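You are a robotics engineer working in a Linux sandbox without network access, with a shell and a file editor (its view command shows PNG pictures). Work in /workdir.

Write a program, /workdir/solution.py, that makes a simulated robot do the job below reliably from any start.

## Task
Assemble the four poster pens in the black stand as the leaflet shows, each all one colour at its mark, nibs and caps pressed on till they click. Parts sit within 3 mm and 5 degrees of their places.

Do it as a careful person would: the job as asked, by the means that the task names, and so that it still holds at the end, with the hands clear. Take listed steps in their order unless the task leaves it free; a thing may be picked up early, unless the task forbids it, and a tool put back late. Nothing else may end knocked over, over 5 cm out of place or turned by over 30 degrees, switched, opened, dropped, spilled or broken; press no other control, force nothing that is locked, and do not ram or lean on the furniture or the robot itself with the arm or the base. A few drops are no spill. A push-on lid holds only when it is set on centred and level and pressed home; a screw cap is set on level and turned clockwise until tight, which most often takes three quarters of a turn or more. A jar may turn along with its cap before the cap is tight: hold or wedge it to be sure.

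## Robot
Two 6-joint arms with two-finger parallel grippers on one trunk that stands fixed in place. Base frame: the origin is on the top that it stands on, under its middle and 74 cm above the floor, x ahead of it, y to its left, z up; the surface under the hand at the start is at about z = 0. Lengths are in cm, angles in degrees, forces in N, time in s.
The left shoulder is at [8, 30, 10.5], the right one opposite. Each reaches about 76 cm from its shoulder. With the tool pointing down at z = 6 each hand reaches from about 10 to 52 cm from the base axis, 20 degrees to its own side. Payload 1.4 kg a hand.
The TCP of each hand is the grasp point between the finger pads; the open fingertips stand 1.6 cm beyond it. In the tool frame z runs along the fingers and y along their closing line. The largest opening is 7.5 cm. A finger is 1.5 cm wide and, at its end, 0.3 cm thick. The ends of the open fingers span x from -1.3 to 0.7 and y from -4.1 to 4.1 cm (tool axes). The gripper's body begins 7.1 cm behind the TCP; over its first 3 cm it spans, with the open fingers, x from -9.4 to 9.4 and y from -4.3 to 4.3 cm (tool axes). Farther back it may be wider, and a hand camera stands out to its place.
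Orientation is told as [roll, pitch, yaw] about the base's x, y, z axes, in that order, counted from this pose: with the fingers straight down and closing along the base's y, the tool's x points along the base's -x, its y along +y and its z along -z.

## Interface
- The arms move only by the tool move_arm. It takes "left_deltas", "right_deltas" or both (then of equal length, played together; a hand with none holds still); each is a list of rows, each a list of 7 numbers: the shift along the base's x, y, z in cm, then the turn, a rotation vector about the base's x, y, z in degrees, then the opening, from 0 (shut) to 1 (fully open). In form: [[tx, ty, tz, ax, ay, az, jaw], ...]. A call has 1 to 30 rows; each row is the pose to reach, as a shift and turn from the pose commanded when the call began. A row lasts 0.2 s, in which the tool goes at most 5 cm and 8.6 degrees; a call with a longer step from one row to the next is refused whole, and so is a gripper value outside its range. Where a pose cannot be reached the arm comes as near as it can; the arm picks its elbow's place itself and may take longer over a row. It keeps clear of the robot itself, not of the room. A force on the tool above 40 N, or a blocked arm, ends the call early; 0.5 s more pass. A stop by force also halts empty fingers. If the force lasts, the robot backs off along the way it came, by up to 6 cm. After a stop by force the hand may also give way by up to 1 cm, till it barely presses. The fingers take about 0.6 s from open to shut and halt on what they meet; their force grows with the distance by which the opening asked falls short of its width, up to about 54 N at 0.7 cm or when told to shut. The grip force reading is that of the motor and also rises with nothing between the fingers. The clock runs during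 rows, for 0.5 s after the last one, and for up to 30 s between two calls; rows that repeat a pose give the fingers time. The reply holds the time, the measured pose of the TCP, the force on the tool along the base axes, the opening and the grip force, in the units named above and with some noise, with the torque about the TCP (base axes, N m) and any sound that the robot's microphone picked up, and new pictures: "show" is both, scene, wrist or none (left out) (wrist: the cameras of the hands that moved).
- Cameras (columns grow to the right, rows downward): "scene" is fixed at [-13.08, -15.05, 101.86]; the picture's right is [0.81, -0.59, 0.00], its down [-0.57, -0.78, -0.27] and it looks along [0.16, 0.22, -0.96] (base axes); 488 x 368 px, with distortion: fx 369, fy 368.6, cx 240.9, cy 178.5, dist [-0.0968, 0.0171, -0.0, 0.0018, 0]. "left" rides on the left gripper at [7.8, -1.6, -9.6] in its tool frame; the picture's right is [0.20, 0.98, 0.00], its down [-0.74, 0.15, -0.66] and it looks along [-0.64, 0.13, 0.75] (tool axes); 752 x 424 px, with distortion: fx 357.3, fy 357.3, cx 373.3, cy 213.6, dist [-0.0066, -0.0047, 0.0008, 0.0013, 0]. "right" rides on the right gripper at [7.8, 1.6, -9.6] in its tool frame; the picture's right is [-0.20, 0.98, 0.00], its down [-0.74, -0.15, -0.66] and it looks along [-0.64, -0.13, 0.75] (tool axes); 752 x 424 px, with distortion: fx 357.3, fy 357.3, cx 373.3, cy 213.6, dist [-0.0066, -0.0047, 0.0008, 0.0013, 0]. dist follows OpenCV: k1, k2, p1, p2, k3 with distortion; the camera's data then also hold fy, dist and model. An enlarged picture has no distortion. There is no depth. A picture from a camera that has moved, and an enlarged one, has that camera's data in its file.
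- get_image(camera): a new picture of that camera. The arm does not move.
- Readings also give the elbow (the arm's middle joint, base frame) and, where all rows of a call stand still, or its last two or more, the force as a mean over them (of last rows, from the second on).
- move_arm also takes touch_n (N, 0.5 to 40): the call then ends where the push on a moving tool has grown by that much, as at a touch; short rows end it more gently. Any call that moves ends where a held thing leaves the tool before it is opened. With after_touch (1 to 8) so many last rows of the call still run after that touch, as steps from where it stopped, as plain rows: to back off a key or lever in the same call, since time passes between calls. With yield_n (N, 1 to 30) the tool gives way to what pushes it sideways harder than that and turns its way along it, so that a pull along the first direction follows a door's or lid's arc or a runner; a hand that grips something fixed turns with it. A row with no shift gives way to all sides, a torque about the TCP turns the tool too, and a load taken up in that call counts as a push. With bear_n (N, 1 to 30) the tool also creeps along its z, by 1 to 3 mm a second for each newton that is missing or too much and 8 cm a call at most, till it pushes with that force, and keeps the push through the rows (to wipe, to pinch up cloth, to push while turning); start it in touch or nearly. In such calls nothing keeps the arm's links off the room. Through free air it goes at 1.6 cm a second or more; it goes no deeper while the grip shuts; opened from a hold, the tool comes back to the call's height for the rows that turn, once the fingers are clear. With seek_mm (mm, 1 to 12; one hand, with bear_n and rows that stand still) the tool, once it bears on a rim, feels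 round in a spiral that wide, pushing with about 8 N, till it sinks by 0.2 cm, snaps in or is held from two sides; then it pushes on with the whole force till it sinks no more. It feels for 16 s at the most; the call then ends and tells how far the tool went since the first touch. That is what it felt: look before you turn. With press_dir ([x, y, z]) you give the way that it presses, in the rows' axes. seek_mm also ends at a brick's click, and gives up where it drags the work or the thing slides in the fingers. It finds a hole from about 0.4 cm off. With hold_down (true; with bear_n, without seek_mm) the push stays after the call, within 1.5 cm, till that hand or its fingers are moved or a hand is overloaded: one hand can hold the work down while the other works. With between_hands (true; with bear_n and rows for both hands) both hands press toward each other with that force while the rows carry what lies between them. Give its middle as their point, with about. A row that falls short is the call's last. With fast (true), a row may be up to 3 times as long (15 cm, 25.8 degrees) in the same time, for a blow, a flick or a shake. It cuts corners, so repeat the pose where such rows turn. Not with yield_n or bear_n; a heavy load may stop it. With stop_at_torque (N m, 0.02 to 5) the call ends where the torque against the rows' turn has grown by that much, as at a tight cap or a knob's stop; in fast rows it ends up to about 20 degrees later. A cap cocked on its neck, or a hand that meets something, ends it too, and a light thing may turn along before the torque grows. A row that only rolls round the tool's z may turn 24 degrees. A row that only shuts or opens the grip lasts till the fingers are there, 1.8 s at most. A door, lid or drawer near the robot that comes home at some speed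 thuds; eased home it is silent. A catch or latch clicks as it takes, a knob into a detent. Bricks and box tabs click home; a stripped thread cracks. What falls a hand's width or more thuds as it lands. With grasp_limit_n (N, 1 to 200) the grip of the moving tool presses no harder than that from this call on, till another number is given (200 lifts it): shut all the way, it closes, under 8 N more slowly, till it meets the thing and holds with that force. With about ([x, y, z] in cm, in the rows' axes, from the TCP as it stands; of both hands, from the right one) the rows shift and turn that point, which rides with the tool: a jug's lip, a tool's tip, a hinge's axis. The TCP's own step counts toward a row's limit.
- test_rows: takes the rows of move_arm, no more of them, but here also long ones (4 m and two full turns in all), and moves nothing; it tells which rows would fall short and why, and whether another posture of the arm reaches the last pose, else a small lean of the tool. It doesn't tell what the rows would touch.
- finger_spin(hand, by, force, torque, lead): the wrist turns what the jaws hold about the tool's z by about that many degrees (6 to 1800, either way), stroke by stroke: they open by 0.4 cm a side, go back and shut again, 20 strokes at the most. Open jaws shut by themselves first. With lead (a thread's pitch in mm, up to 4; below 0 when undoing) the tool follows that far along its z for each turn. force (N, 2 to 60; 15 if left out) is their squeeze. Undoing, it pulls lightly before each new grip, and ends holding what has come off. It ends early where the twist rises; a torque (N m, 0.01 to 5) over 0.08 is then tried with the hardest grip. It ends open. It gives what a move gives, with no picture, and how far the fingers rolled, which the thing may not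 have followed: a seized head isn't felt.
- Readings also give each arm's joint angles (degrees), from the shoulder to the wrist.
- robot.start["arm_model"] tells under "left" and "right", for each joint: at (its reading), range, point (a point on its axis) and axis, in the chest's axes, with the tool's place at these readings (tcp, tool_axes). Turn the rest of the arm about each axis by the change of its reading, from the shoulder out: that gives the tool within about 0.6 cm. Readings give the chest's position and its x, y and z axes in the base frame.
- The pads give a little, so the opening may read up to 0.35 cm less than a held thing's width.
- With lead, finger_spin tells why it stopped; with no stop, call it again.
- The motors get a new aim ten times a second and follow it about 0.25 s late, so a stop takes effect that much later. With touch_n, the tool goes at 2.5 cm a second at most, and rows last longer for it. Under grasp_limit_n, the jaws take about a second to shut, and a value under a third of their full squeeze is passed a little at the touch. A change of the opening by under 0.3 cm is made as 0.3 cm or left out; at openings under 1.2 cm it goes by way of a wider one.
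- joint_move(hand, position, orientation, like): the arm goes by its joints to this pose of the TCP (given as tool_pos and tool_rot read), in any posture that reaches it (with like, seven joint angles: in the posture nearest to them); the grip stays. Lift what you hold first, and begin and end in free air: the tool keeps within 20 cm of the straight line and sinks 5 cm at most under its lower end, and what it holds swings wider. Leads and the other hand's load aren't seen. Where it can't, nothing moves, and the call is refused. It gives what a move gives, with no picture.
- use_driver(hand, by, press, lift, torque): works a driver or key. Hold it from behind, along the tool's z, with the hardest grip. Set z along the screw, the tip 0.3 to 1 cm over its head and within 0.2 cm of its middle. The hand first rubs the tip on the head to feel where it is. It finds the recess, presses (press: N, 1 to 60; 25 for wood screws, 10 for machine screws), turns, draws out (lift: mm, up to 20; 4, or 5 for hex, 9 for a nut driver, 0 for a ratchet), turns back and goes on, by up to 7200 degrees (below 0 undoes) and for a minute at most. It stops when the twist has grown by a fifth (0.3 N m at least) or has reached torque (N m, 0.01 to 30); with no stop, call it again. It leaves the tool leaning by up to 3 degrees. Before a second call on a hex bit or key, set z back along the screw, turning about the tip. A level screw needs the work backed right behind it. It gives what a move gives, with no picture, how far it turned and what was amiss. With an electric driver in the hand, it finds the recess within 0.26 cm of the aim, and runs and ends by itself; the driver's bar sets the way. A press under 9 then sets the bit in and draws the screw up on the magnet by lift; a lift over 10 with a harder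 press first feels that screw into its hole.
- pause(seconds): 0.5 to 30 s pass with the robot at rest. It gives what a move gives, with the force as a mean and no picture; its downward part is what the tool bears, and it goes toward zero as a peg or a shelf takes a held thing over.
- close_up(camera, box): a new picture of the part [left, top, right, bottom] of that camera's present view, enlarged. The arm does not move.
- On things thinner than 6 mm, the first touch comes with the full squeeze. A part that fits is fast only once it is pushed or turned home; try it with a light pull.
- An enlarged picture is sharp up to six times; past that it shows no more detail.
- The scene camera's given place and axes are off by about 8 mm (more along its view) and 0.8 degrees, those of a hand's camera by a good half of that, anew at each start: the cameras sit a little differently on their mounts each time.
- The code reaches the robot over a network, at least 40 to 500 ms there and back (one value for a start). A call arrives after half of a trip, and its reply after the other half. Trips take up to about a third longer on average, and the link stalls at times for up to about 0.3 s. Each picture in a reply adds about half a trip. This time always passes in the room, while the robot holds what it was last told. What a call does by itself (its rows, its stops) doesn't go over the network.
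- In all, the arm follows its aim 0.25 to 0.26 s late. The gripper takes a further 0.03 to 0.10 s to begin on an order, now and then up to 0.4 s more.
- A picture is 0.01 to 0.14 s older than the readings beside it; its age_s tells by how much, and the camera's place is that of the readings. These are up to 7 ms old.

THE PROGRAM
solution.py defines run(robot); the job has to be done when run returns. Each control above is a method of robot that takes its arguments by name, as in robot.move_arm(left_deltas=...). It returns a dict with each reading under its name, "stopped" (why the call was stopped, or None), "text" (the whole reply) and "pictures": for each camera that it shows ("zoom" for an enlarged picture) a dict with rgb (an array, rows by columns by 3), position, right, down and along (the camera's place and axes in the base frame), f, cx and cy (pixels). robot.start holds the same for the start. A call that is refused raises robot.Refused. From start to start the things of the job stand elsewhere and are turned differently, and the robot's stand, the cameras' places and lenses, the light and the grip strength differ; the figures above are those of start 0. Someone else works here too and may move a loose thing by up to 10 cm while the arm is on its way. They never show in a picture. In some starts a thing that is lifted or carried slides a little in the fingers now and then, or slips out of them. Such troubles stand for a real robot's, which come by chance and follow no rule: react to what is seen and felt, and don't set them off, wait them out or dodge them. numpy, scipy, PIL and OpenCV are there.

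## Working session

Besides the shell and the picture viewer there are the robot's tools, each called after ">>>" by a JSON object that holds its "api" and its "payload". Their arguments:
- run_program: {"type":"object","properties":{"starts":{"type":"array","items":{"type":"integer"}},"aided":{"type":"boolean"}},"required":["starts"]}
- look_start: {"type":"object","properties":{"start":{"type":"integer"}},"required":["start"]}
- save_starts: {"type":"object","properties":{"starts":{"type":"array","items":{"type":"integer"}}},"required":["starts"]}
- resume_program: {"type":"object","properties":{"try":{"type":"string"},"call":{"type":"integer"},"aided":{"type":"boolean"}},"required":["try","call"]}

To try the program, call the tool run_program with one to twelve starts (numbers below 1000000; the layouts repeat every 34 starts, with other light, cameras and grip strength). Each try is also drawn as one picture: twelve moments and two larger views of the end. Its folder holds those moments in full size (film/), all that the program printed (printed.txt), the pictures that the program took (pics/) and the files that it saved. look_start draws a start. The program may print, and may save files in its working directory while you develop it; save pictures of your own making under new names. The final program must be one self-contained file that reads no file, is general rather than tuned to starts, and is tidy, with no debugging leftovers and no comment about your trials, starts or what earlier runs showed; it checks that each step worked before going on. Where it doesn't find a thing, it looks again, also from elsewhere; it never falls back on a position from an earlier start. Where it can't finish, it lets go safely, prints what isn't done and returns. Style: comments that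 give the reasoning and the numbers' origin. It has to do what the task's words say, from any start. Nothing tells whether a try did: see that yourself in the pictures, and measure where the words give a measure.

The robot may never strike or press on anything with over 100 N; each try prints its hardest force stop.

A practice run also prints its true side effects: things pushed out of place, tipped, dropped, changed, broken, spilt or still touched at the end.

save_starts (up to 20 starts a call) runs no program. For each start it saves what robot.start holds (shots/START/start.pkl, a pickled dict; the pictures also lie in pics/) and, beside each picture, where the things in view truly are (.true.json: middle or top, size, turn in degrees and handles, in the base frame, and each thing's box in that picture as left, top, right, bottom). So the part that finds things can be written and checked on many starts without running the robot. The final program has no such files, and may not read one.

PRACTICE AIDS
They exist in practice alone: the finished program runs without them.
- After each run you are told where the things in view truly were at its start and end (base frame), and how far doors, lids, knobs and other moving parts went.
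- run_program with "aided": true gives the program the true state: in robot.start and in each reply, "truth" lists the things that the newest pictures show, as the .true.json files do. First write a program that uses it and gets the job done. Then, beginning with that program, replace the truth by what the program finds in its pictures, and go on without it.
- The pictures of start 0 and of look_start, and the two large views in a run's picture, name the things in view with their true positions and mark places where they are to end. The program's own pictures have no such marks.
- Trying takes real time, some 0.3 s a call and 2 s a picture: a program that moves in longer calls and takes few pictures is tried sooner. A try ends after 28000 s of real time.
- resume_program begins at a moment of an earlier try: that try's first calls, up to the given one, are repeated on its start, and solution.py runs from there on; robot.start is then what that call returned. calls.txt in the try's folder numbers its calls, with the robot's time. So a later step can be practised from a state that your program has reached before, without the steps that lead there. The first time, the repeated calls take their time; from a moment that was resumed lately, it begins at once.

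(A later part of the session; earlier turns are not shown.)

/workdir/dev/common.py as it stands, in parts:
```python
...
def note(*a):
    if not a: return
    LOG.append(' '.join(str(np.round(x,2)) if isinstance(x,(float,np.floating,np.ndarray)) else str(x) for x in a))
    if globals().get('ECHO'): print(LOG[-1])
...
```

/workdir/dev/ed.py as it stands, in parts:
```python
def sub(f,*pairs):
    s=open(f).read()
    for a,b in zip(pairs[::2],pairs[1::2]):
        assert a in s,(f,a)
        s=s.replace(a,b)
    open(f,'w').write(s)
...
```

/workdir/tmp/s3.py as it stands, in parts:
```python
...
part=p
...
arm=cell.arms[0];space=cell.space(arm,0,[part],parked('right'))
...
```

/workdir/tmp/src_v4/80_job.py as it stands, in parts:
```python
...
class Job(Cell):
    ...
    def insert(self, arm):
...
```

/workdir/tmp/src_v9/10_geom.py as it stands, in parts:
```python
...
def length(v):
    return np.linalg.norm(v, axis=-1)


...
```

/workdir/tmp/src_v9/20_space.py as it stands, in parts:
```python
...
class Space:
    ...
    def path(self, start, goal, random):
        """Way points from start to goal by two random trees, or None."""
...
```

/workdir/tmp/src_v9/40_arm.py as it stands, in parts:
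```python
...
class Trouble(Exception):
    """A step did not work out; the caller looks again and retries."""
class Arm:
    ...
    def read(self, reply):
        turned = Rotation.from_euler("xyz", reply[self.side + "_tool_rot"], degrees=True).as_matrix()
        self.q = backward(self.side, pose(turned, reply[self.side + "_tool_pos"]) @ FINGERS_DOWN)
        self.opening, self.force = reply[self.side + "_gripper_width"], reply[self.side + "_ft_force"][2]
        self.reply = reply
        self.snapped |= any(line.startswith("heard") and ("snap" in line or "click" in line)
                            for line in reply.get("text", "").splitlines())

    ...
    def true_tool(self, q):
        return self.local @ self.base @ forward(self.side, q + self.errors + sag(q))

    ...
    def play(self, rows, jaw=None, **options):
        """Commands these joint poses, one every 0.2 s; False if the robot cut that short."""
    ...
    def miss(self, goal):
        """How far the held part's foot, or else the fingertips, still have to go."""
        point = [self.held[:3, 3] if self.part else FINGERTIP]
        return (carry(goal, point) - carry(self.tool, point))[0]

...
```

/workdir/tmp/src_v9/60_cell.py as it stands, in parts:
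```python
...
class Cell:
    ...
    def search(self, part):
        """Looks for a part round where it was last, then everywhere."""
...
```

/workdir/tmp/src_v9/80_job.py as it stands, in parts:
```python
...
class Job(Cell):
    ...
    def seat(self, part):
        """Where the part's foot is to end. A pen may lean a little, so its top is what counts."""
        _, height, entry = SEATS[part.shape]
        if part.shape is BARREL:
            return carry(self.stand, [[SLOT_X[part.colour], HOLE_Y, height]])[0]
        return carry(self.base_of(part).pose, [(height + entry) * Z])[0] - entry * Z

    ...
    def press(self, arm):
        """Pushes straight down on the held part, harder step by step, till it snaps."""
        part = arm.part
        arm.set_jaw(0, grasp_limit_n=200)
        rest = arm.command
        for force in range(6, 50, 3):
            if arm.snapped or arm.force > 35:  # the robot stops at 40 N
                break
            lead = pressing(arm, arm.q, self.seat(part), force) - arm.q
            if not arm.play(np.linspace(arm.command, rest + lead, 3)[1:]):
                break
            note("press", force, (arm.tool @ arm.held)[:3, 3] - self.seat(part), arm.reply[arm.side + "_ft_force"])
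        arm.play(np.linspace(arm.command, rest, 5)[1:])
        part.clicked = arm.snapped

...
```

```bash
cd /workdir && sed -n 1,40p dev/shots.py; cat tmp/w1.py; grep -n "def pressing" -A22 src/70_grips.py; grep -n "def can_press" -A8 src/70_grips.py; sed -n 262,280p src/80_job.py
```

```text
exec(open('/workdir/dev/ana.py').read())
r=sys.argv[1];p=glob.glob('/workdir/runs/%03d_*/state.pkl'%int(r))[0] if r.isdigit() else r
sel=None
if len(sys.argv)>2:
    sel=[]
    for t in sys.argv[2].split(','):
        a=t.split('-');sel+=range(int(a[0]),int(a[-1])+1)
n=len(sel) if sel else 99
shots(p,sel,*((4,.62) if n>6 else (3,.8) if n>4 else (2,1)))
import glob,json,sys,numpy as np,cv2
sys.path.insert(0,'/workdir/tmp')
from mont import mont
def listing(run):
    T={int(l.split()[0]):float(l.split()[1]) for l in open(run+'/calls.txt')}
    out=[]
    for f in glob.glob(run+'/pics/*.json'):
        n=int(f.split('/')[-1].split('_')[0]);out.append((n,T.get(n,0),f[:-5],json.load(open(f))))
    return sorted(out,key=lambda x:x[0])
def proj(j,p):
    d=np.array(p)-j['position'];x,y,z=d@j['right'],d@j['down'],d@j['along'];return np.array([x/z*j['f']+j['cx'],y/z*j['f']+j['cy']]),z
if __name__=='__main__':
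    run=sys.argv[1];p=[float(x) for x in sys.argv[2].split(',')];a,b=map(int,sys.argv[3].split('-'));kind=sys.argv[4] if len(sys.argv)>4 else ''
    ims,labs=[],[]
    for n,t,f,j in listing(run):
        if not a<=n<=b or 'scene' in f or kind not in f.split('/')[-1]: continue
        u,z=proj(j,p)
        if z>0 and 0<u[0]<752 and 0<u[1]<424: ims.append(f+'.png');labs.append('%d %ds %s z%d'%(n,t,f.split('_')[-1],z))
    print(len(ims),labs)
    k=np.unique(np.linspace(0,len(ims)-1,min(len(ims),16)).astype(int))
    mont([ims[i] for i in k],4,.5,'/workdir/tmp/a.png',labels=[labs[i] for i in k])
97:def pressing(arm, q, place, force):
98-    """The joints are springs: with this command they push straight down at place, and not to the side."""
99-    return q + torques(arm.true_links(q), place, -force * Z) / STIFFNESS
100-
101-
102-def can_press(tool):
103-    """Fingers that lie across the pen cannot press: the wrist would give way."""
104-    return angle_between(tool[:3, 2], -Z) < 35
105-
106-
107-def cramped(space, q, place):
108-    """The cost of pressing from postures in which the robot would not take the command for a firm push."""
109-    command = pressing(space.arm, q, place, 30)
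110-    return 5 * ramp(np.minimum(space.from_barred(command), joint_room(command) / 3 + 1), 0.8, -0.8)
111-
112-
113-def way_off(arm, part, tools):
114-    """The shifts that take open fingers clear of a part: up or, if a pen is too tall for that, sideways."""
115-    # The hand may sag by a centimetre on arrival; and a part that is lifted has to leave its hole.
116-    above = part.shape.hull(part.pose)[:, 2].max() - carry(tools, TIP_CORNERS)[..., 2].min(-1) + 1.5
117-    up = np.maximum(above, part.shape.sunk + 1.3)[..., None] * Z
118-    aside = 0.2 * Z - 3 * unit(tools[..., :3, 0] * [1, 1, 0])
119-    return np.where(part.fitted & (arm.room(arm.joints_for(shift(up) @ tools))[..., None] < 3), aside, up)
102:def can_press(tool):
103-    """Fingers that lie across the pen cannot press: the wrist would give way."""
104-    return angle_between(tool[:3, 2], -Z) < 35
105-
106-
107-def cramped(space, q, place):
108-    """The cost of pressing from postures in which the robot would not take the command for a firm push."""
109-    command = pressing(space.arm, q, place, 30)
110-    return 5 * ramp(np.minimum(space.from_barred(command), joint_room(command) / 3 + 1), 0.8, -0.8)
        self.reach_for(arm, pick.tool, pick.off)
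        arm.set_jaw(0, grasp_limit_n=force)
        note("grip", arm.opening, arm.reply[arm.side + "_gripper_force"], arm.miss(pick.tool))
        # The pads give by up to 0.35 cm; in a rough grip the part may settle in any way.
        least = HOLDS[part.shape][0] if pick.rough else pick.width - 0.38
        most = pick.width + (0.35 if pick.rough else 0.15)
        if not least < (width := arm.opening) < most:
            arm.set_jaw(pick.opening)
            self.back_off(arm, part)
            if part.fitted and width < least:
                part.lose(part.pose)
            raise Trouble("the fingers missed the %s" % part.name)
        lengthwise = pick.rough and width > 2 * part.shape.radius + 0.1
        arm.part, arm.held = part, pick.held if lengthwise else between_pads(inverse(arm.tool) @ part.pose)
        return pick

    def shove(self, part):
        """Pushes a lying part into the open, if there is a way; in any case it has to be found anew."""
        shove = plan_shove(self, part) if part.pose[2, 2] < 0.9 else None
```

```bash
cd /workdir && python3 - <<'E'
import glob,re
import numpy as np
rows=[]
for f in sorted(glob.glob('runs/03[3-9]_start*/log.txt')):
    L=open(f).read().split('\n')
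    seq=[];snap=False
    def flush():
        global seq,snap
        if seq:
            a=np.array([s[1] for s in seq])
            rows.append((f.split('/')[1],name,len(seq),seq[-1][0],snap,np.linalg.norm(a[:,:2],axis=1).max(),a[:,2].min(),np.linalg.norm(a-a[0],axis=1).max(),np.linalg.norm(np.diff(a,axis=0),axis=1).max() if len(a)>1 else 0))
        seq=[];snap=False
    name=''
    for l in L:
        m=re.match(r'press (\d+) \[([^\]]*)\]',l)
        if m:
            seq.append((int(m[1]),[float(v) for v in m[2].split()]))
        elif 'heard' in l and seq: snap=True
        elif 'TEXT' in l: pass
        else:
            flush()
            if l.startswith('plan '): name=l[5:40]
print(len(rows))
import collections
for k,lab in ((5,'side'),(6,'low'),(7,'total'),(8,'step')):
    v=np.array([r[k] for r in rows]); print(lab,np.percentile(v,[0,1,5,50,95,99,100]).round(2))
for r in rows:
    if r[5]>0.9 or r[6]<-0.8 or r[7]>0.9 or r[3]>36: print(r[:5],np.round(r[5:],2))
E
```

```text
339
side [ 0.04  0.06  0.13  0.4   0.76  0.88 12.02]
low [-8.84 -0.89 -0.74 -0.35 -0.03  0.02  0.14]
total [ 0.16  0.17  0.21  0.51  0.95  1.09 14.3 ]
step [0.08 0.1  0.12 0.2  0.33 0.42 6.03]
('034_start36', 'red nib  left lean 19 open 2.66 cos', 10, 33, True) [ 0.6  -0.59  0.93  0.25]
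('034_start38', 'red nib  right lean 19 open 2.66 co', 9, 30, True) [ 0.45 -0.77  0.95  0.38]
('034_start38', 'blue nib  left lean 19 open 2.66 co', 10, 33, True) [ 0.71 -0.59  0.91  0.25]
('034_start38', 'red cap  left lean 25 open 3.25 cos', 9, 30, True) [ 0.61 -0.88  1.01  0.31]
('034_start38', 'yellow cap  left lean 25 open 3.25 ', 9, 30, True) [ 0.74 -0.78  1.01  0.27]
('034_start41', 'yellow nib  left lean 19 open 2.66 ', 10, 33, True) [ 0.57 -0.57  0.91  0.22]
('034_start44', 'red nib  right lean 19 open 2.66 co', 9, 30, True) [ 0.47 -0.76  1.01  0.43]
('034_start44', 'blue cap  left lean 25 open 3.25 co', 8, 27, True) [ 0.46 -0.79  0.92  0.33]
('034_start51', 'blue nib  left lean 19 open 2.66 co', 10, 33, True) [ 0.67 -0.64  0.91  0.26]
('034_start51', 'red cap  left lean 31 open 3.25 cos', 8, 27, True) [ 0.76 -0.49  0.91  0.29]
('034_start51', 'blue cap  right lean 31 open 3.25 c', 9, 30, True) [ 0.97 -0.95  1.18  0.4 ]
('035_start68', 'blue nib  left lean 19 open 2.66 co', 10, 33, True) [ 0.54 -0.57  0.91  0.3 ]
('035_start68', 'blue cap  left lean 25 open 3.25 co', 9, 30, True) [ 0.64 -0.64  0.94  0.34]
('035_start69', 'yellow cap  left lean 25 open 3.25 ', 10, 33, True) [ 0.83 -0.75  1.03  0.3 ]
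('035_start69', 'green cap  left lean 19 open 3.25 c', 10, 33, True) [ 0.88 -0.71  1.01  0.25]
('035_start71', 'yellow cap  left lean 25 open 3.25 ', 10, 33, True) [ 0.73 -0.67  0.98  0.2 ]
('035_start76', 'yellow nib  left lean 37 open 2.66 ', 7, 24, True) [ 0.63 -0.61  0.92  0.32]
('036_start88', 'yellow nib  right lean 19 open 2.66', 9, 30, True) [ 0.55 -0.9   1.11  0.44]
('036_start88', 'green cap  left lean 19 open 3.25 c', 10, 33, True) [ 0.58 -0.65  0.99  0.31]
('036_start93', 'red nib  right lean 31 open 2.66 co', 9, 30, True) [ 0.82 -1.12  1.38  0.46]
('036_start93', 'blue cap  left lean 25 open 3.25 co', 9, 30, True) [ 0.68 -0.86  0.86  0.31]
('036_start97', 'red cap  left lean 25 open 3.25 cos', 8, 27, True) [ 0.57 -0.71  0.9   0.3 ]
('036_start97', 'yellow cap  left lean 25 open 3.25 ', 10, 33, True) [ 0.67 -0.71  0.91  0.23]
('037_start101', 'red cap  left lean 19 open 3.25 cos', 10, 33, True) [ 0.7  -0.53  0.95  0.23]
('037_start150', 'yellow cap  left lean 25 open 3.25 ', 9, 30, True) [ 0.79 -0.7   0.9   0.28]
('037_start176', 'red nib  left lean 31 open 2.66 cos', 9, 30, True) [ 0.88 -0.59  0.97  0.19]
('037_start176', 'blue nib  left lean 19 open 2.66 co', 9, 30, True) [ 0.48 -0.74  0.92  0.39]
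('037_start176', 'blue cap  left lean 25 open 3.25 co', 8, 27, True) [ 0.77 -0.84  1.06  0.4 ]
('037_start197', 'green nib  left lean 19 open 2.66 c', 8, 27, True) [ 1.21 -0.1   0.85  0.25]
('037_start99', 'blue cap  left lean 25 open 3.25 co', 10, 33, True) [ 0.31 -0.81  0.95  0.19]
('039_start210', 'blue cap  left lean 25 open 3.25 co', 8, 27, True) [ 0.69 -0.84  1.05  0.36]
('039_start210', 'green cap  left lean 19 open 3.25 c', 10, 33, True) [ 0.78 -0.77  0.97  0.33]
('039_start213', 'green cap  left lean -47 open 3.25 ', 13, 42, False) [12.02 -8.84 14.3   6.03]
('039_start214', 'blue cap  left lean 25 open 3.25 co', 8, 27, True) [ 0.66 -0.84  0.93  0.3 ]
('039_start214', 'red cap  left lean 19 open 3.25 cos', 9, 30, True) [ 0.55 -0.69  0.92  0.27]
('039_start216', 'green cap  left lean 25 open 3.25 c', 9, 30, True) [ 0.64 -0.81  0.85  0.22]
('039_start216', 'blue cap  left lean 19 open 3.25 co', 10, 33, True) [ 0.76 -0.67  0.95  0.28]
```

```bash
cd /workdir && python3 dev/shots.py runs/039_start213/state.pkl 85-88 ; ls -t tmp/*.png | head -3; sed -n 660,692p runs/039_start213/log.txt | cut -c1-200; sed -n 800,850p runs/039_start213/log.txt | cut -c1-200
```

```text
tmp/a.png
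tmp/b.png
tmp/b_027_start23.png
held #81 yellow cap m0.78 f0.82 n66 [15.14 47.45 14.  ] tilt 0.1
   moved in hand [-0.   -0.   -0.01 -0.05 -0.15  0.  ] off [-0.03  0.03  3.33]
   miss (0 2 2) (1 -4 3) (-14 -5 -15) (9 -5 -6) (4 2 -8) (-1 3 2) (-1 2 -4)
in [0. 0. 0.] [-0.11 -0.02  0.29] -1.0 ahead -0.04
   miss (6 0 7) (-7 -2 -6)
anchor stand f0.72 n60 [-0.03 -0.05 -0.   -0.01  0.04 -0.07]
check #82 yellow cap m0.83 f0.84 n236 [15.16 47.48 10.79] tilt 0.2
   off [-0.01  0.06  0.12]
plan yellow cap  left lean 19 open 3.25 cost 0.51 0.51 [0.84 0.   3.11]
anchor stand f0.83 n41 [-0.11  0.03  0.04 -0.08 -0.15  0.12]
inspect #83 yellow cap m0.89 f0.90 n119 [15.18 47.53 10.83] tilt 1.0
   rested [0. 0. 0.]
plan yellow cap  left lean 13 open 3.25 cost 1.32 1.32 [ 0.66 -0.    3.13]
pick lean 13 open 3.25 cost 1.32
   miss (6 14 14) (4 4 -21) (1 -4 3) (-5 5 3) (3 7 5)
grip 1.82 54.3 [-0.    0.09  0.05]
press 6 [-0.    0.11  0.08] [-0.2, -0.7, 4.2]
press 9 [-0.02  0.1   0.04] [0.3, 0.5, 9.6]
press 12 [-0.06  0.03  0.02] [0.3, -0.7, 10.6]
press 15 [-0.03  0.01 -0.01] [-0.8, 0.3, 12.6]
press 18 [-0.08 -0.   -0.08] [-0.6, -0.9, 15.0]
  TEXT heard: snap
press 21 [-0.08 -0.01 -0.27] [-1.0, -0.6, 17.0]
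   miss (-4 3 4) (0 -12 -1)
anchor stand f0.87 n77 [-0.01  0.01  0.   -0.03  0.01  0.01]
check #84 yellow cap m0.81 f0.83 n236 [15.17 47.56 10.68] tilt 0.6
   off [ 0.    0.14 -0.  ]
plan green cap  left lean -53 open 3.25 cost 2.79 3.66 [-2.01 -0.    2.44]
anchor rack f1.00 n32 [ 0.11  0.1   0.07  0.03 -0.14  0.15]
inspect #85 green cap m0.96 f0.97 n118 [27.52  5.78  1.06] tilt 90.0
   rested [ 0.17  0.01 -0.09]
   contrast 0.01
   flip green cap -1 0.68 0.97 0.67 0.96 -1.85
   score 1.32
   flip green cap 1 0.97 0.84 0.94 0.81 0
seen #97 green cap m0.90 f0.92 n118 [12.32 31.19  1.11] tilt 90.4
   score 1.84
seen #97 green cap m0.82 f0.83 n118 [14.42 34.59  1.15] tilt 88.8
   score 1.68
seen #97 green cap m0.64 f0.66 n119 [12.61 31.11  0.7 ] tilt 74.6
   score 1.58
   flip green cap -1 0.85 0.91 0.84 0.89 0
seen #98 green cap m0.80 f0.84 n118 [12.56 30.96  1.29] tilt 89.9
   score 1.75
seen #98 green cap m0.77 f0.78 n136 [13.78 34.44  0.51] tilt 86.1
   score 1.69
seen #98 green cap m0.68 f0.71 n117 [11.79 31.39  0.45] tilt 70.9
   score 1.43
   flip green cap -1 0.79 0.81 0.76 0.77 0
plan green cap  left lean 73 open 3.25 cost 3.79 7.01 [ 2.07 -0.    1.92]
anchor rack f1.00 n33 [-0.11  0.01  0.04  0.01  0.02  0.03]
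inspect #99 green cap m0.72 f0.74 n130 [12.33 31.14  0.73] tilt 86.5
   rested [ 0.02 -0.09  0.25]
   flip green cap 1 0.8 0.8 0.78 0.78 0
plan green cap  left lean 67 open 3.25 cost 4.99 6.46 [ 2.05 -0.    2.02]
pick lean 67 open 3.25 cost 4.99
   miss (13 -14 4) (2 -4 -6) (-10 -5 -5) (-1 0 -7)
grip 1.89 25.7 [-0.02  0.04  0.05]
   miss (10 4 23) (2 1 -4) (-1 2 0)
anchor stand f0.00 n0 [-0.  0.  0.  0.  0.  0.]
target #100 green nib m0.44 f0.94 n125 [19.97 47.9   9.53] tilt 0.5
   moved [-0.17  0.18  0.01  0.04 -0.02  0.  ]
held #100 green cap m0.86 f0.89 n76 [20.35 47.68 15.21] tilt 2.8
   moved in hand [-0.16 -0.05 -0.12 -0.65  2.32  0.  ] off [ 0.35 -0.2   4.6 ]
   miss (15 5 6) (6 -11 -2) (-15 0 -16)
target #101 green nib m0.63 f0.88 n78 [20.07 47.88  9.55] tilt 0.5
   moved [ 0.1  -0.02  0.02  0.01  0.08  0.  ]
held #101 green cap m0.93 f0.98 n83 [20.17 47.68 14.13] tilt 0.5
   moved in hand [ 0.    0.    0.    0.04  0.11 -0.  ] off [ 0.07 -0.17  3.5 ]
   miss (14 -2 6) (5 -2 -4) (-8 8 -10) (-4 1 5) (10 -2 -7) (-3 -6 6) (3 3 -5)
in [ 0.02 -0.2   0.  ] [-0.04 -0.16  0.3 ] 0.3 ahead -0.16
   miss (1 3 18) (4 -1 -8)
anchor stand f0.00 n0 [-0.  0.  0.  0.  0.  0.]
check #102 green cap m0.91 f0.93 n148 [20.06 47.68 10.79] tilt 0.2
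   off [-0.04 -0.18  0.16]
plan green cap  left lean 19 open 3.25 cost 0.43 0.43 [ 0.84 -0.    3.11]
anchor stand f0.86 n51 [-0.05  0.04 -0.01 -0.02 -0.04  0.03]
inspect #103 green cap m0.94 f0.96 n119 [20.08 47.76 10.76] tilt 0.2
   rested [0. 0. 0.]
   contrast 0.01
   flip green cap -1 0.6 0.95 0.59 0.94 -1.76
plan green cap  left lean 19 open 3.25 cost 0.53 0.53 [0.84 0.   3.11]
pick lean 19 open 3.25 cost 0.53
   miss (-2 5 3) (2 8 2) (-1 -2 -5) (7 8 -5) (-6 1 -12) (-1 -6 4)
```

View /workdir/tmp/a.png

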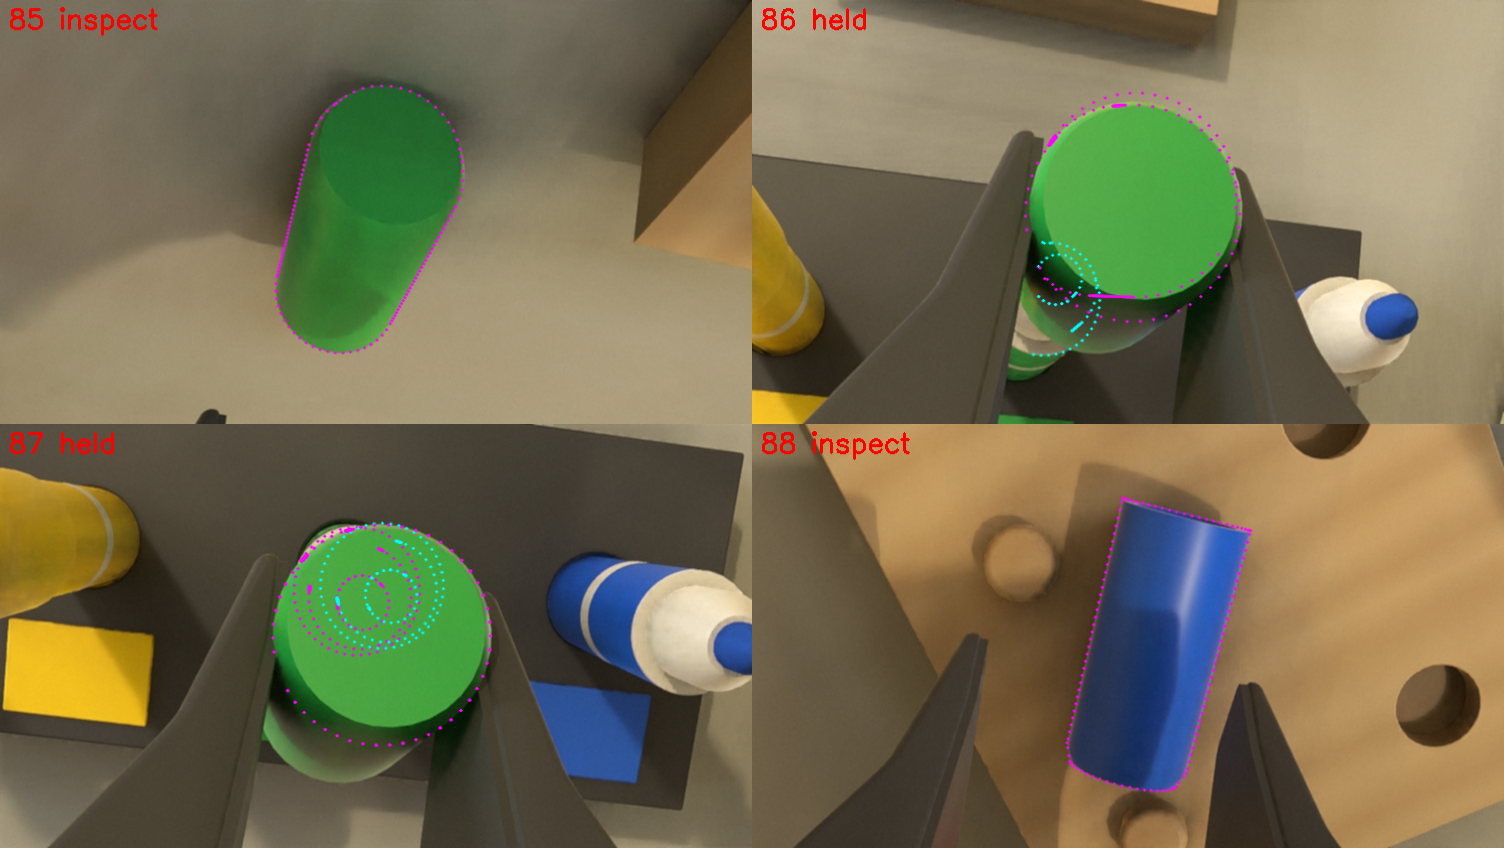

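```bash
cd /workdir && cat src/70_grips.py
```

```text
# ------------------------------------------------------------------------------------------------
# Grips. The part's axis lies between the pads; the fingers may lean from along it (0) to across it.
# ------------------------------------------------------------------------------------------------

# For each shape: its radius where it is held, that stretch of its length, and the heights down to
# which the fingers may come, the best first. They leave free what goes into a hole, and keep off the
# nib's flange.
HOLDS = {BARREL: (0.9, 3.2, 9.2, [6.8, 5.2, 3.6]), CORE: (0.58, 2.8, 7.8, [5.6, 4.2, 2.8]),
         NIB: (0.68, 1.1, 2.4, [1.4, 1.24]), CAP: (0.975, 0.2, 3.75, [1.5, 0.7, 2.3])}
# At this lean the wrist is right above the part, so that pressing does not bend it.
BEST_LEAN = 13
TIP_CORNERS = [[FINGER_BACK[0], 0, FINGER_Z[0]], [FINGER_FRONT, 0, FINGER_Z[0]]]
FINGER_ENDS = np.array([ball[:3] for ball in hand_balls("left", 0.001) if ball[2] > -1.5])
PAD_POINTS = np.array([[x, 0, z] for z in np.linspace(1.6, -1.6, 33)
                       for x in np.linspace(finger_at(z)[0], FINGER_FRONT, 12)])


def fitting_grips(shape):
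    """Grips with which a part can be put in: the tool's poses in its frame, leans, widths and costs."""
    waist, low, high, feet = HOLDS[shape]
    lean, reach, rank = grid(np.arange(BEST_LEAN - 102, 92, 6), np.arange(-1.5, 1.6, 0.12), range(len(feet))).T
    tools = shift(reach[:, None] * X) @ turn(1, -lean) @ FINGERS_DOWN @ shift(-FINGERTIP)
    pad = carry(tools, PAD_POINTS)
    tools[:, 2, 3] += np.take(feet, rank.astype(int)) - np.where(abs(pad[..., 0]) < 0.8, pad[..., 2], 9).min(1)
    # The line of contact should be long, and well inside the pad.
    x, _, z = np.moveaxis(carry(inverse(tools), np.linspace(low, high, 60)[:, None] * Z), -1, 0)
    inside = np.min([1.6 - z, z + 2, FINGER_FRONT - x, 0.75 * (x - finger_at(z)[0])], 0)
    contact = ramp(inside, 0, 0.45).mean(1) * (high - low)
    cost = 2 * ramp(contact, 1.1, 0.3) + ramp(contact, 2.2, 0) + abs(lean - BEST_LEAN) / 30
    # The camera has to see the part's foot and what is below it: its picture ends 10 degrees off the
    # tool's z. The top of a long part must stay out of the gripper's body.
    x, _, z = np.moveaxis(carry(inverse(tools), [-1.5 * Z, shape.length * Z]), -1, 0)
    sight = np.degrees(np.arctan2(7.8 - x[:, 0], 9.6 + z[:, 0]))
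    cost += ramp(sight, 19, 13) + 0.6 * rank
    good = (contact > 0.35) & (sight > 13) & (z[:, 1] > -4.5)
    return tools[good], lean[good], np.full(good.sum(), 2 * waist), cost[good]


def rough_grips(shape):
    """Grips that only have to lay a part down elsewhere: across it, aslant, or end to end."""
    top = HOLDS[shape][2]
    leans, heights, depths = np.r_[-120:-30:10, 50:140:10], np.linspace(0.4, top - 0.4, 5), [1.25, 1.0, 0.7, 0.4]
    slants = [-55, -35, 35, 55] + [-75, 75] * (shape in (NIB, CAP))
    rows = [grid([0], leans, heights, depths, [0]),
            grid(slants, leans[leans % 20 == 10], heights[1:-1], depths[:3], [0])]
    if shape in (NIB, CAP):
        rows.append(grid([-90, 90], [90], [top / 2], [1.35, 1.1, 0.8, 0.5], [0.45, 0.2, -0.1, -0.45]))
    if shape is NIB:  # when its flange lies against something, there is still room beside its plug
        rows.append(grid([0], leans, [-0.3, -0.1, 0.1], depths, [0]))
    slant, lean, height, depth, aside = np.vstack(rows).T
    tools = (shift(height[:, None] * Z) @ turn(0, slant) @ turn(1, -lean) @ FINGERS_DOWN
             @ shift(-np.c_[aside, 0 * aside, depth]))
    # The fingers have to span all of the part that is between them, or within 2 mm of that.
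    x, y, z = np.moveaxis(carry(inverse(tools), shape.skin), -1, 0)
    between = (x > finger_at(z)[0] - 0.2) & (x < FINGER_FRONT + 0.2) & (z < FINGERTIP[2] + 0.2)
    low, high = np.where(between, y, 9).min(1), np.where(between, y, -9).max(1)
    # Down at the table the hand can lean 33 degrees to the side of its rail, and 43 to that of its camera.
    rail = 90 - lean % 180
    cost = (abs(rail) / 60 + 2 * ramp(abs(rail + 5), 30, 45) + ramp(depth, 0.9, 1.4)
            + abs(2 * height / top - 1) + abs(aside))
    # A part that is taken aslant swings round as the fingers shut, and may slip away.
    cost += np.where(abs(slant) < 90, abs(slant) / 16, 1.5 * (shape is NIB)) + ramp(height, 0.4, -0.3)
    return tools @ shift((low + high)[:, None] / 2 * Y), lean, high - low, cost


GRIPS = {(shape, rough): (rough_grips if rough else fitting_grips)(shape)
         for shape in SHAPES for rough in (False, True)}


def raised(at, height):
    return shift(np.multiply.outer(height, Z)) @ at


def stretch(arm, at):
    """The cost of working far from the shoulder, where the joints' friction moves the hand most."""
    return 2 * ramp(length(at[:2, 3] - [6, 30 * SIDES[arm.side]]), 30, 70)


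@dataclasses.dataclass
class Pick:
    """A way to take a part."""

    arm: Arm
    rough: bool
    lean: float
    tool: np.ndarray
    off: np.ndarray  # the shift from that pose to where the hand waits
    opening: float
    width: float  # the opening and the part's pose in the tool frame, once the fingers have shut
    held: np.ndarray
    cost: float
    onward: tuple = ()  # the goal for which it was planned, and from how far above it is reached
    interim: bool = False  # the part is only to be put down elsewhere


def pressing(arm, q, place, force):
    """The joints are springs: with this command they push straight down at place, and not to the side."""
    return q + torques(arm.true_links(q), place, -force * Z) / STIFFNESS


def can_press(tool):
    """Fingers that lie across the pen cannot press: the wrist would give way."""
    return angle_between(tool[:3, 2], -Z) < 35


def cramped(space, q, place):
    """The cost of pressing from postures in which the robot would not take the command for a firm push."""
    command = pressing(space.arm, q, place, 30)
    return 5 * ramp(np.minimum(space.from_barred(command), joint_room(command) / 3 + 1), 0.8, -0.8)


def way_off(arm, part, tools):
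    """The shifts that take open fingers clear of a part: up or, if a pen is too tall for that, sideways."""
    # The hand may sag by a centimetre on arrival; and a part that is lifted has to leave its hole.
    above = part.shape.hull(part.pose)[:, 2].max() - carry(tools, TIP_CORNERS)[..., 2].min(-1) + 1.5
    up = np.maximum(above, part.shape.sunk + 1.3)[..., None] * Z
    aside = 0.2 * Z - 3 * unit(tools[..., :3, 0] * [1, 1, 0])
    return np.where(part.fitted & (arm.room(arm.joints_for(shift(up) @ tools))[..., None] < 3), aside, up)


def surroundings(cell, part):
    """A function that gives, for clouds of points, the distance from the table and from what is near the part.

    What seems to cut into the part must be that much farther off."""
    hull = part.shape.hull(part.pose)
    gaps = [(solid, solid.distance(hull).min()) for solid in cell.solids([part])]
    near = [(solid, min(gap, 0) * (gap > -0.45 and abs(part.pose[2, 2]) < 0.9)) for solid, gap in gaps if gap < 7]

    def distance(points):
        return np.min([solid.distance(points).min(-1) - cut for solid, cut in near] + [points[..., 2].min(-1)], 0)

    return distance


def picks(cell, arm, part, rough, near=None):
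    """Yields the best pick for each slope of the fingers, the likeliest first; near limits them to one hand pose."""
    grips, leans, widths, costs = GRIPS[part.shape, rough]
    slopes = np.unique(grips[:, :3, :3].round(3), axis=0, return_inverse=True)[1].ravel()
    upright = abs(part.pose[2, 2]) > 0.9
    spin, number = grid(np.arange(0, 360, 15 if upright else 6), np.arange(len(grips))).astype(int).T
    tools = along(part.pose[:3, 2], part.pose[:3, 3]) @ turn(2, spin) @ grips[number]
    # The closing line is level to 13 degrees, the fingers point down by 17 or more, the tips stay above the table.
    usable = (abs(tools[:, 2, 1]) < 0.23) & (tools[:, 2, 2] < -0.3) & (carry(tools, TIP_CORNERS)[..., 2].min(1) > 0.05)
    spin, number, tools = spin[usable], number[usable], tools[usable]
    off = way_off(arm, part, tools)
    room = np.minimum(arm.room(arm.joints_for(tools)), arm.room(arm.joints_for(shift(off) @ tools)))
    cost = costs[number] + ramp(room, 15, 3) + 5 * abs(tools[:, 2, 1]) + stretch(arm, part.pose) + length(off[:, :2])
    usable = room > 2
    if near is None:  # a grip that came to nothing is not the first choice again
        cost += sum(1.5 * ramp(length(step_between(old, tools)[:, 3:]), 40, 10) for old in part.tried)
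    else:
        apart = length(step_between(near.tool, tools)[:, 3:])
        usable &= (apart < 25) & (rough | (abs(leans[number] - near.lean) < 13)) & (angle_between(off, near.off) < 30)
        cost += apart / 8
    # The gaps between the part and the two fingers; in a tight spot one or both have to be small.
    gaps = [(0.65, 0.65), (0.35, 0.35)] if upright else list(itertools.product((0.65, 0.35, 0.2, 0.05), repeat=2))
    distance = surroundings(cell, part)
    for slope in sorted(set(slopes[number[usable]]), key=lambda slope: cost[usable & (slopes[number] == slope)].min()):
        rows, options = np.flatnonzero(usable & (slopes[number] == slope)), []
        if upright:  # nothing limits the depth of the grip, so the best few will do
            rows = rows[costs[number[rows]] <= np.sort(np.unique(costs[number[rows]]))[:3][-1]]
        for a, b in gaps:
            beside, openings = tools[rows] @ shift(Y * (a - b) / 2), widths[number[rows]] + a + b
            points = carry(beside, FINGER_ENDS + np.sign(FINGER_ENDS) * Y * openings[:, None, None] / 2)
            # Raised a little, the fingers' clearance is that to the sides and not that to what is below.
            touch, side = distance(points), distance(points + 0.35 * Z)
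            play = np.minimum(side, min(a, b))
            total = (cost[rows] + 4 * ramp(play, 0.35, 0) + 0.5 * ramp(min(a, b), 0.65, 0.05)
                     + 0.3 * ramp(touch, 0.15, 0))
            free = np.flatnonzero((touch > 0.02) & (side > 0.04))
            options += [(total[k], rows[k], openings[k], beside[k]) for k in free]
        # The hand's body fares much the same in all options with one spin.
        options = list({spin[option[1]]: option for option in sorted(options, key=lambda option: -option[0])}.values())
        if not options:
            continue
        total, row, opening, tool = map(np.array, zip(*options))
        q, waiting = arm.joints_for(tool), arm.joints_for(shift(off[row]) @ tool)
        space = cell.space(arm, opening.max(), [part], other_at=parked(cell.other(arm).side))
        body = np.minimum(space.clearance(q, fingertips=False), space.clearance(waiting, fingertips=part.fitted))
        total += 2 * ramp(body, 1.5, 0.4) + (cramped(space, q, part.pose[:3, 3]) if part.fitted else 0)
        k = np.where(body > 0.4, total, np.inf).argmin()
        row, grip = row[k], number[row[k]]
        if body[k] > 0.4:
            yield Pick(arm, rough, leans[grip], tool[k], off[row], opening[k], widths[grip],
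                       inverse(turn(2, spin[row]) @ grips[grip]), total[k])


def placings(cell, arm, part, held, width, goal, rise):
    """The best tool pose that puts the held part at goal, coming from rise cm above; and its cost."""
    tools = goal @ turn(2, np.arange(0, 360, 10)) @ inverse(held)
    q = arm.joints_for(raised(tools[:, None], np.array([0, rise / 2, rise])))
    room = arm.room(q).min(1)
    tools, q, room = tools[room > 1], q[room > 1], room[room > 1]
    if not len(tools):
        return None, np.inf
    pen = [other for other in cell.parts.values() if other.colour == part.colour and other.fitted]
    space = cell.space(arm, width + 1, [part] + pen, other_at=parked(cell.other(arm).side))
    clear = space.clearance(q.reshape(-1, 6)).reshape(-1, 3).min(1)
    # The camera should see the place past the other pens.
    eyes = (raised(tools, rise) @ arm.mount)[:, :3, 3]
    mouth, others = carry(goal, circle(Z * (rise - 1.5), 1.0, 8)[0]), cell.solids([part] + pen)
    hidden = np.array([free > 0.2 and in_shadow(mouth, eye, others, 0.1).mean() for eye, free in zip(eyes, clear)])
    cost = (2 * ramp(clear, 1.8, 0.4) + 1.5 * ramp(room, 20, 4) + 3 * hidden + 1.5 * stretch(arm, goal)
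            + abs(q[:, 0, 4]) / 90)
    # The grip that comes about differs a little from the planned one, so plans should not go to the limits.
    cost += 4 * ramp(clear, 0.7, 0.2) + 4 * ramp(room, 6, 1)
    cost[clear <= 0.2] = np.inf
    if part.shape in (NIB, CAP) and goal[2, 3] > STAND_SIZE[2] and can_press(tools[0]):
        cost += cramped(space, q[:, 0], goal[:3, 3])
    return tools[cost.argmin()], cost.min()


def plan(cell, part, onward=(), rough=False, near=None):
    """The cheapest pick (from which the part can go onward) or None; and the cost of it all."""
    best, best_cost = None, np.inf
    for arm in [near.arm] if near else cell.arms:
        for pick in picks(cell, arm, part, rough, near):
            if pick.cost > best_cost + 1.5:
                break
            # If one arm's move of the part was not enough, the other arm may reach a better spot.
            cost = pick.cost + 0.3 * (abs(arm.q - parked(arm.side)).max() < 8) + 2 * (rough and arm is part.mover)
            if cost < best_cost and onward:
                cost += placings(cell, arm, part, pick.held, pick.width, *onward)[1]
            if cost < best_cost:
                best, best_cost = dataclasses.replace(pick, onward=onward), cost
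    note("plan", part.name, "rough" * rough, best and '%s lean %d open %.2f cost %.2f %.2f' % (best.arm.side, best.lean, best.opening, best.cost, best_cost), best and best.held[:3, 3])
    return best, best_cost


# ------------------------------------------------------------------------------------------------
# Shoves. Where a part lies too tight for a grip, the shut fingertips push it into the open.
# ------------------------------------------------------------------------------------------------

SHOVE_LENGTH, SHOVE_HOVER = 4.0, 3.5  # a small part's length; more than a lying part's height plus the arm's sag


def shove_lines(cell, part):
    """Strokes that do not drive the part into anything: the fingertips' start, the way and a cost."""
    skin, balls = carry(part.pose, part.shape.skin[::3]), part.shape.balls(part.pose)
    floor = np.r_[part.shape.middle(part.pose)[:2], skin[:, 2].min()]
    starts = floor + grid(*[np.arange(-6, 6, 0.2)] * 2, [0.3])
    gap = KDTree(skin[:, :2]).query(starts[:, :2])[0]
    starts = starts[(gap > 0.3) & (gap < 0.9) & (surroundings(cell, part)(starts[:, None]) > 0.25)]
    # What the part lies on is not in its way.
    solids = [solid for solid in cell.solids([part]) if floor[2] < 0.7 or solid.distance(floor[None] - 0.3 * Z)[0] > 0]
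    for heading in range(0, 360, 15):
        frame = shift(floor) @ turn(2, heading)
        moved = balls[:, :3] + np.arange(SHOVE_LENGTH)[:, None, None] * frame[:3, 0]
        room = np.min([(solid.distance(moved) - balls[:, 3]).min(1) for solid in solids], 0)
        ahead, aside, _ = np.moveaxis((skin - starts[:, None]) @ frame[:3, :3], -1, 0)
        hits = ((ahead > 0) & (ahead < 1.2) & (abs(aside) < 0.2)).any(1) & (aside.min(1) < -0.1) & (aside.max(1) > 0.1)
        for k in cell.random.permutation(np.flatnonzero(hits & (room.min() > room[0] - 0.15)))[:10]:
            # A stroke far off the middle only swings the part round.
            cost = 2 * abs(aside[k].mean()) / np.ptp(aside[k]) + 4 * ramp(room[-1], 2.5, 0) + cell.random.uniform(0, 1)
            yield starts[k], SHOVE_LENGTH * frame[:3, 0], cost


def plan_shove(cell, part, near=None):
    """The cheapest shove (arm, tool pose, way) or None; near limits it to the slope of an earlier one."""
    spin, lean, tilt = cell.random.uniform([0, -30, -25], [360, 40, 25], (1000, 3)).T
    hands = near[1][None] if near else turn(2, spin) @ turn(1, -lean) @ turn(0, tilt) @ FINGERS_DOWN
    hands = pose(hands[:, :3, :3]) @ shift(-FINGERTIP)
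    hands = raised(hands, -carry(hands, TIP_CORNERS)[..., 2].min(1))
    distance, ends, best, best_cost = surroundings(cell, part), carry(hands, FINGER_ENDS), None, np.inf
    spaces = [cell.space(arm, 0, [part], parked(cell.other(arm).side)) for arm in (near[:1] if near else cell.arms)]
    for start, way, cost in sorted(shove_lines(cell, part), key=lambda line: line[2]):
        if cost > best_cost - 0.5:
            break
        steps = start + np.array([SHOVE_HOVER * Z, 0 * way, way / 2, way, way + SHOVE_HOVER * Z])
        landing = ends + steps[1]
        play = np.min([distance(landing)] + [solid.distance(landing).min(1) for solid in part.solids()], 0)
        k = np.flatnonzero(play > 0.03)
        k = k[distance(ends[k] + steps[2:4, None, None]).min(0) > 0.03]
        tools = shift(steps) @ hands[k, None]
        for space in spaces:
            arm, q = space.arm, space.arm.joints_for(tools)
            in_hand = carry(inverse(tools[:, 0]), part.shape.hull(part.pose)[::7])
            hidden = behind_hand(in_hand, arm.mount[:3, 3], 0).mean(1)
            total = (cost + 3 * ramp(play[k], 0.25, 0) + 4 * hidden + stretch(arm, part.pose)
                     + angle_between(hands[k, :3, 2], -Z) / 40)
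            rows = cell.random.permutation(np.flatnonzero((arm.room(q).min(1) > 4) & (total < best_cost)))[:40]
            body = space.clearance(q[rows].reshape(-1, 6), fingertips=False).reshape(-1, len(steps)).min(1)
            total = total[rows] + np.where(body > 0.4, 3 * ramp(body, 1.5, 0.4), np.inf)
            if total.min(initial=np.inf) < best_cost:
                best, best_cost = (arm, tools[rows[total.argmin()], 1], way), total.min()
    note("plan shove", part.name, best and best[0].side, best_cost, best and best[2])
    return best
```

```bash
cd /workdir && python3 - <<'E'
import glob,re,collections
import numpy as np
R=collections.defaultdict(list)
for f in sorted(glob.glob('runs/03[0-9]_start*/log.txt')):
    L=open(f).read().split('\n')
    cur=None
    for i,l in enumerate(L):
        m=re.match(r'plan (\w+) (\w+) (rough)? (left|right) lean (-?\d+)',l)
        if m: name=(m[2],m[3],int(m[5]))
        if l.startswith('pick lean'):
            lean=int(l.split()[2])
            cur=dict(shape=name[0],rough=name[1],lean=lean,held=[],blocked=0,tr=[],run=f.split('/')[1],line=i,tgt=[]);R[name[0]].append(cur)
        elif cur is not None:
            if l.startswith('held '): cur['held'].append(float(re.search(r' f([\d.]+)',l)[1]))
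            if l.startswith('target '): cur['tgt'].append(int(re.search(r' n(\d+)',l)[1]))
            if l.startswith('blocked'): cur['blocked']+=1
            if l.startswith('TROUBLE'): cur['tr'].append(l[8:60])
            if l.startswith('plan ') : cur=None
for s,v in R.items():
    print(s)
    B=collections.defaultdict(list)
    for c in v:
        if c['held']: B[int(np.floor(c['lean']/12))*12].append(c)
    for b in sorted(B):
        c=B[b]
        print('  lean %d n %d minf %.2f tgtn %s blocked %.2f trouble %d'%(b,len(c),np.mean([min(x['held']) for x in c]),np.mean([min(x['tgt']) for x in c if x['tgt']]).round() if c[0]['tgt'] else '-',np.mean([x['blocked'] for x in c]),sum(bool(x['tr']) for x in c)), [(x['run'],x['line'],x['tr'][0][-25:]) for x in c if x['tr']][:3] if b<-20 else '')
E
```

```text
barrel
  lean -72 n 1 minf 0.94 tgtn - blocked 0.00 trouble 0 []
  lean 0 n 4 minf 0.93 tgtn - blocked 0.50 trouble 0 
  lean 12 n 239 minf 0.90 tgtn - blocked 0.40 trouble 4 
core
  lean 0 n 3 minf 0.93 tgtn 146.0 blocked 0.00 trouble 0 
  lean 12 n 122 minf 0.94 tgtn 144.0 blocked 0.17 trouble 1 
  lean 24 n 117 minf 0.88 tgtn 146.0 blocked 0.21 trouble 1 
  lean 48 n 1 minf 0.71 tgtn 49.0 blocked 5.00 trouble 0 
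  lean 72 n 1 minf 1.00 tgtn 44.0 blocked 0.00 trouble 0 
  lean 84 n 1 minf 0.98 tgtn 70.0 blocked 0.00 trouble 0 
nib
  lean -72 n 4 minf 0.75 tgtn 26.0 blocked 0.50 trouble 0 []
  lean -60 n 7 minf 0.84 tgtn 40.0 blocked 0.14 trouble 0 []
  lean -48 n 3 minf 0.76 tgtn 29.0 blocked 1.00 trouble 0 []
  lean 0 n 1 minf 0.81 tgtn 137.0 blocked 4.00 trouble 0 
  lean 12 n 98 minf 0.80 tgtn 141.0 blocked 0.18 trouble 0 
  lean 24 n 9 minf 0.87 tgtn 146.0 blocked 0.00 trouble 0 
  lean 36 n 2 minf 0.90 tgtn 147.0 blocked 0.00 trouble 0 
  lean 48 n 5 minf 0.75 tgtn 143.0 blocked 0.40 trouble 0 
  lean 60 n 21 minf 0.73 tgtn 105.0 blocked 1.57 trouble 0 
  lean 72 n 74 minf 0.80 tgtn 83.0 blocked 0.89 trouble 17 
  lean 84 n 38 minf 0.83 tgtn 89.0 blocked 0.42 trouble 8 
cap
  lean -72 n 8 minf 0.67 tgtn 29.0 blocked 0.00 trouble 0 []
  lean -60 n 9 minf 0.78 tgtn 24.0 blocked 0.00 trouble 0 []
  lean -48 n 7 minf 0.75 tgtn 8.0 blocked 0.86 trouble 3 [('031_start39', 835, 'e right arm cannot reach '), ('035_start87', 613, 'ellow cap is upside down '), ('039_start213', 693, ': row 1 steps farther tha')]
  lean 12 n 30 minf 0.80 tgtn 130.0 blocked 0.00 trouble 0 
  lean 24 n 83 minf 0.77 tgtn 136.0 blocked 0.01 trouble 0 
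  lean 36 n 4 minf 0.79 tgtn 136.0 blocked 0.50 trouble 0 
  lean 48 n 9 minf 0.89 tgtn 136.0 blocked 5.33 trouble 2 
  lean 60 n 31 minf 0.89 tgtn 132.0 blocked 0.23 trouble 5 
  lean 72 n 57 minf 0.73 tgtn 105.0 blocked 0.02 trouble 17 
  lean 84 n 34 minf 0.75 tgtn 95.0 blocked 0.03 trouble 10 
```

```bash
cd /workdir && python3 - <<'E'
import sys;sys.path.insert(0,'dev')
from ed import sub
sub('src/80_job.py','''        rest = arm.command
        for force in range(6, 50, 3):''','''        rest, before = arm.command, arm.q
        for force in range(6, 50, 3):''',
'''            if not arm.play(np.linspace(arm.command, rest + lead, 3)[1:]):
                break
            note("press", force, (arm.tool @ arm.held)[:3, 3] - self.seat(part), arm.reply[arm.side + "_ft_force"])
''','''            went = arm.play(np.linspace(arm.command, rest + lead, 3)[1:])
            note("press", force, (arm.tool @ arm.held)[:3, 3] - self.seat(part), arm.reply[arm.side + "_ft_force"])
            if length(arm.miss(arm.true_tool(before))) > 2.2:  # the arm's give under a full push is up to 1.4 cm
                part.fitted, part.pose, self.stand_in_doubt = False, None, True
                arm.play(np.linspace(arm.command, arm.q + rest - before, 5)[1:])
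                raise Trouble("the %s slid off its place" % part.name)
            if not went:
                break
''')
E
grep -n "def press" -A24 src/80_job.py; cat dev/ed.py | head -20; dev/mk.sh dev/full.py; grep -n "def go\b" -B1 -A14 src/60_cell.py; grep -n "def travel" -A30 src/60_cell.py; grep -n "def find_stand_again" -A25 src/60_cell.py
```

```text
389:    def press(self, arm):
390-        """Pushes straight down on the held part, harder step by step, till it snaps."""
391-        part = arm.part
392-        arm.set_jaw(0, grasp_limit_n=200)
393-        rest, before = arm.command, arm.q
394-        for force in range(6, 50, 3):
395-            if arm.snapped or arm.force > 35:  # the robot stops at 40 N
396-                break
397-            lead = pressing(arm, arm.q, self.seat(part), force) - arm.q
398-            went = arm.play(np.linspace(arm.command, rest + lead, 3)[1:])
399-            note("press", force, (arm.tool @ arm.held)[:3, 3] - self.seat(part), arm.reply[arm.side + "_ft_force"])
400-            if length(arm.miss(arm.true_tool(before))) > 2.2:  # the arm's give under a full push is up to 1.4 cm
401-                part.fitted, part.pose, self.stand_in_doubt = False, None, True
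402-                arm.play(np.linspace(arm.command, arm.q + rest - before, 5)[1:])
403-                raise Trouble("the %s slid off its place" % part.name)
404-            if not went:
405-                break
406-        arm.play(np.linspace(arm.command, rest, 5)[1:])
407-        part.clicked = arm.snapped
408-
409-    def back_off(self, arm, part):
410-        """Takes the open fingers clear of the part, as far as the arm can."""
411-        start, off = arm.tool, way_off(arm, part, arm.tool)
412-        for share in (1 / 3, 1, 1):
413-            goal = shift(share * off) @ start
def sub(f,*pairs):
    s=open(f).read()
    for a,b in zip(pairs[::2],pairs[1::2]):
        assert a in s,(f,a)
        s=s.replace(a,b)
    open(f,'w').write(s)
def cut(f,a,b,new):
    s=open(f).read();i=s.index(a);j=s.index(b,i) if b else len(s);open(f,'w').write(s[:i]+new+s[j:])
117-
118:    def go(self, arm, goal):
119-        """Takes an arm to these joint angles; the other one is parked first."""
120-        self.make_way(arm)
121-        self.travel(arm, goal)
122-
123-    def travel(self, arm, goal):
124-        """A move that the robot cuts short is planned anew from there, unless something was hit or lost."""
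125-        arm.local = np.eye(4)
126-        for _ in range(3):
127-            way = self.space(arm, arm.opening).path(arm.q, goal, self.random)
128-            note(*["NO WAY", arm.side, arm.q, goal, arm.held] * (way is None))
129-            if way is None:
130-                break
131-            if arm.follow(way):
132-                return
123:    def travel(self, arm, goal):
124-        """A move that the robot cuts short is planned anew from there, unless something was hit or lost."""
125-        arm.local = np.eye(4)
126-        for _ in range(3):
127-            way = self.space(arm, arm.opening).path(arm.q, goal, self.random)
128-            note(*["NO WAY", arm.side, arm.q, goal, arm.held] * (way is None))
129-            if way is None:
130-                break
131-            if arm.follow(way):
132-                return
133-            if "blocked" not in (arm.reply["stopped"] or "blocked"):
134-                raise Trouble("the %s arm was stopped on its way" % arm.side)
135-        raise Trouble("the %s arm found no free way" % arm.side)
136-
137-    def viewpoints(self, arm, targets, distances, elevations, count):
138-        """Free postures in which the camera has one of the targets above or beside the fingertips."""
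139-        tries, draw = 60 * count, self.random.uniform
140-        aims = targets[self.random.integers(len(targets), size=tries)]
141-        cameras = (shift(aims) @ turn(2, draw(-180, 180, tries)) @ turn(1, 90 + draw(*elevations, tries))
142-                   @ turn(2, draw(0, 180, tries)) @ shift(-Z * draw(*distances, (tries, 1)))
143-                   @ turn(1, draw(-30, 30, tries)) @ turn(0, draw(-22, 5, tries)))
144-        q = arm.joints_for(cameras @ inverse(arm.mount))
145-        # Till the arm is calibrated, its wrist may be 10 degrees nearer to a stop than it reads.
146-        q = q[arm.room(q) > 4 if self.surveyed else (arm.room(q) > 10) & (arm.true_tool(q)[:, 2, 3] > 15)][:4 * count]
147-        space = self.space(arm, FULL_OPENING, other_at=parked(self.other(arm).side))
148-        return q[space.clearance(q) > (2 if self.surveyed else 2.9)][:count]
149-
150-    def sight_lines(self, arm, q, points):
151-        """From the points to the camera in each posture; and which of them the picture would show."""
152-        tools = arm.true_tool(q)
153-        cameras = tools @ arm.mount
358:    def find_stand_again(self):
359-        """Finds the stand after it may have been moved; what is in it goes along."""
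360-        area, earlier = grid(np.arange(-12, 13, 4), np.arange(-12, 13, 4), [4]) + self.stand[:3, 3], []
361-        for _ in range(10):
362-            earlier.append(self.look_over(area, earlier, (28, 40)))
363-            if self.anchor(earlier[-1:], STAND):  # it has not moved after all
364-                return
365-            sighting = self.sight_stand(earlier[-1])
366-            if sighting:
367-                move = levelled(earlier[-1].camera @ sighting[2]) @ inverse(self.stand)
368-                note("stand moved", step_between(self.stand, move @ self.stand))
369-                self.stand = move @ self.stand
370-                for part in self.parts.values():
371-                    part.pose = move @ part.pose if part.fitted else part.pose
372-                return
373-        raise Trouble("the stand is nowhere to be seen")
374-
375-    def finds(self, view, part, unknown, solids):
376-        """The part's best fits anywhere in a picture, each with the pose in which it would rest."""
377-        starts = [at for at in self.seats(part) if likeness(view, part, at, solids) > 0.35]
378-        for px, area in patches(view, part.colour, unknown):
379-            if (area < 2.2) if part.shape is NIB else (area > 1.2):
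380-                starts += guesses(view, part, px, unknown, self.support)
381-        fits = sorted((fit_part([view], part, at, solids) for at in starts), key=lambda fit: -fit.merit)
382-        rests = [(fit, self.rested(view, part, fit.pose)) for fit in fits if fit.merit > 0.3]
383-        return [(fit, at) for fit, at in rests if at is not None][:3]
```

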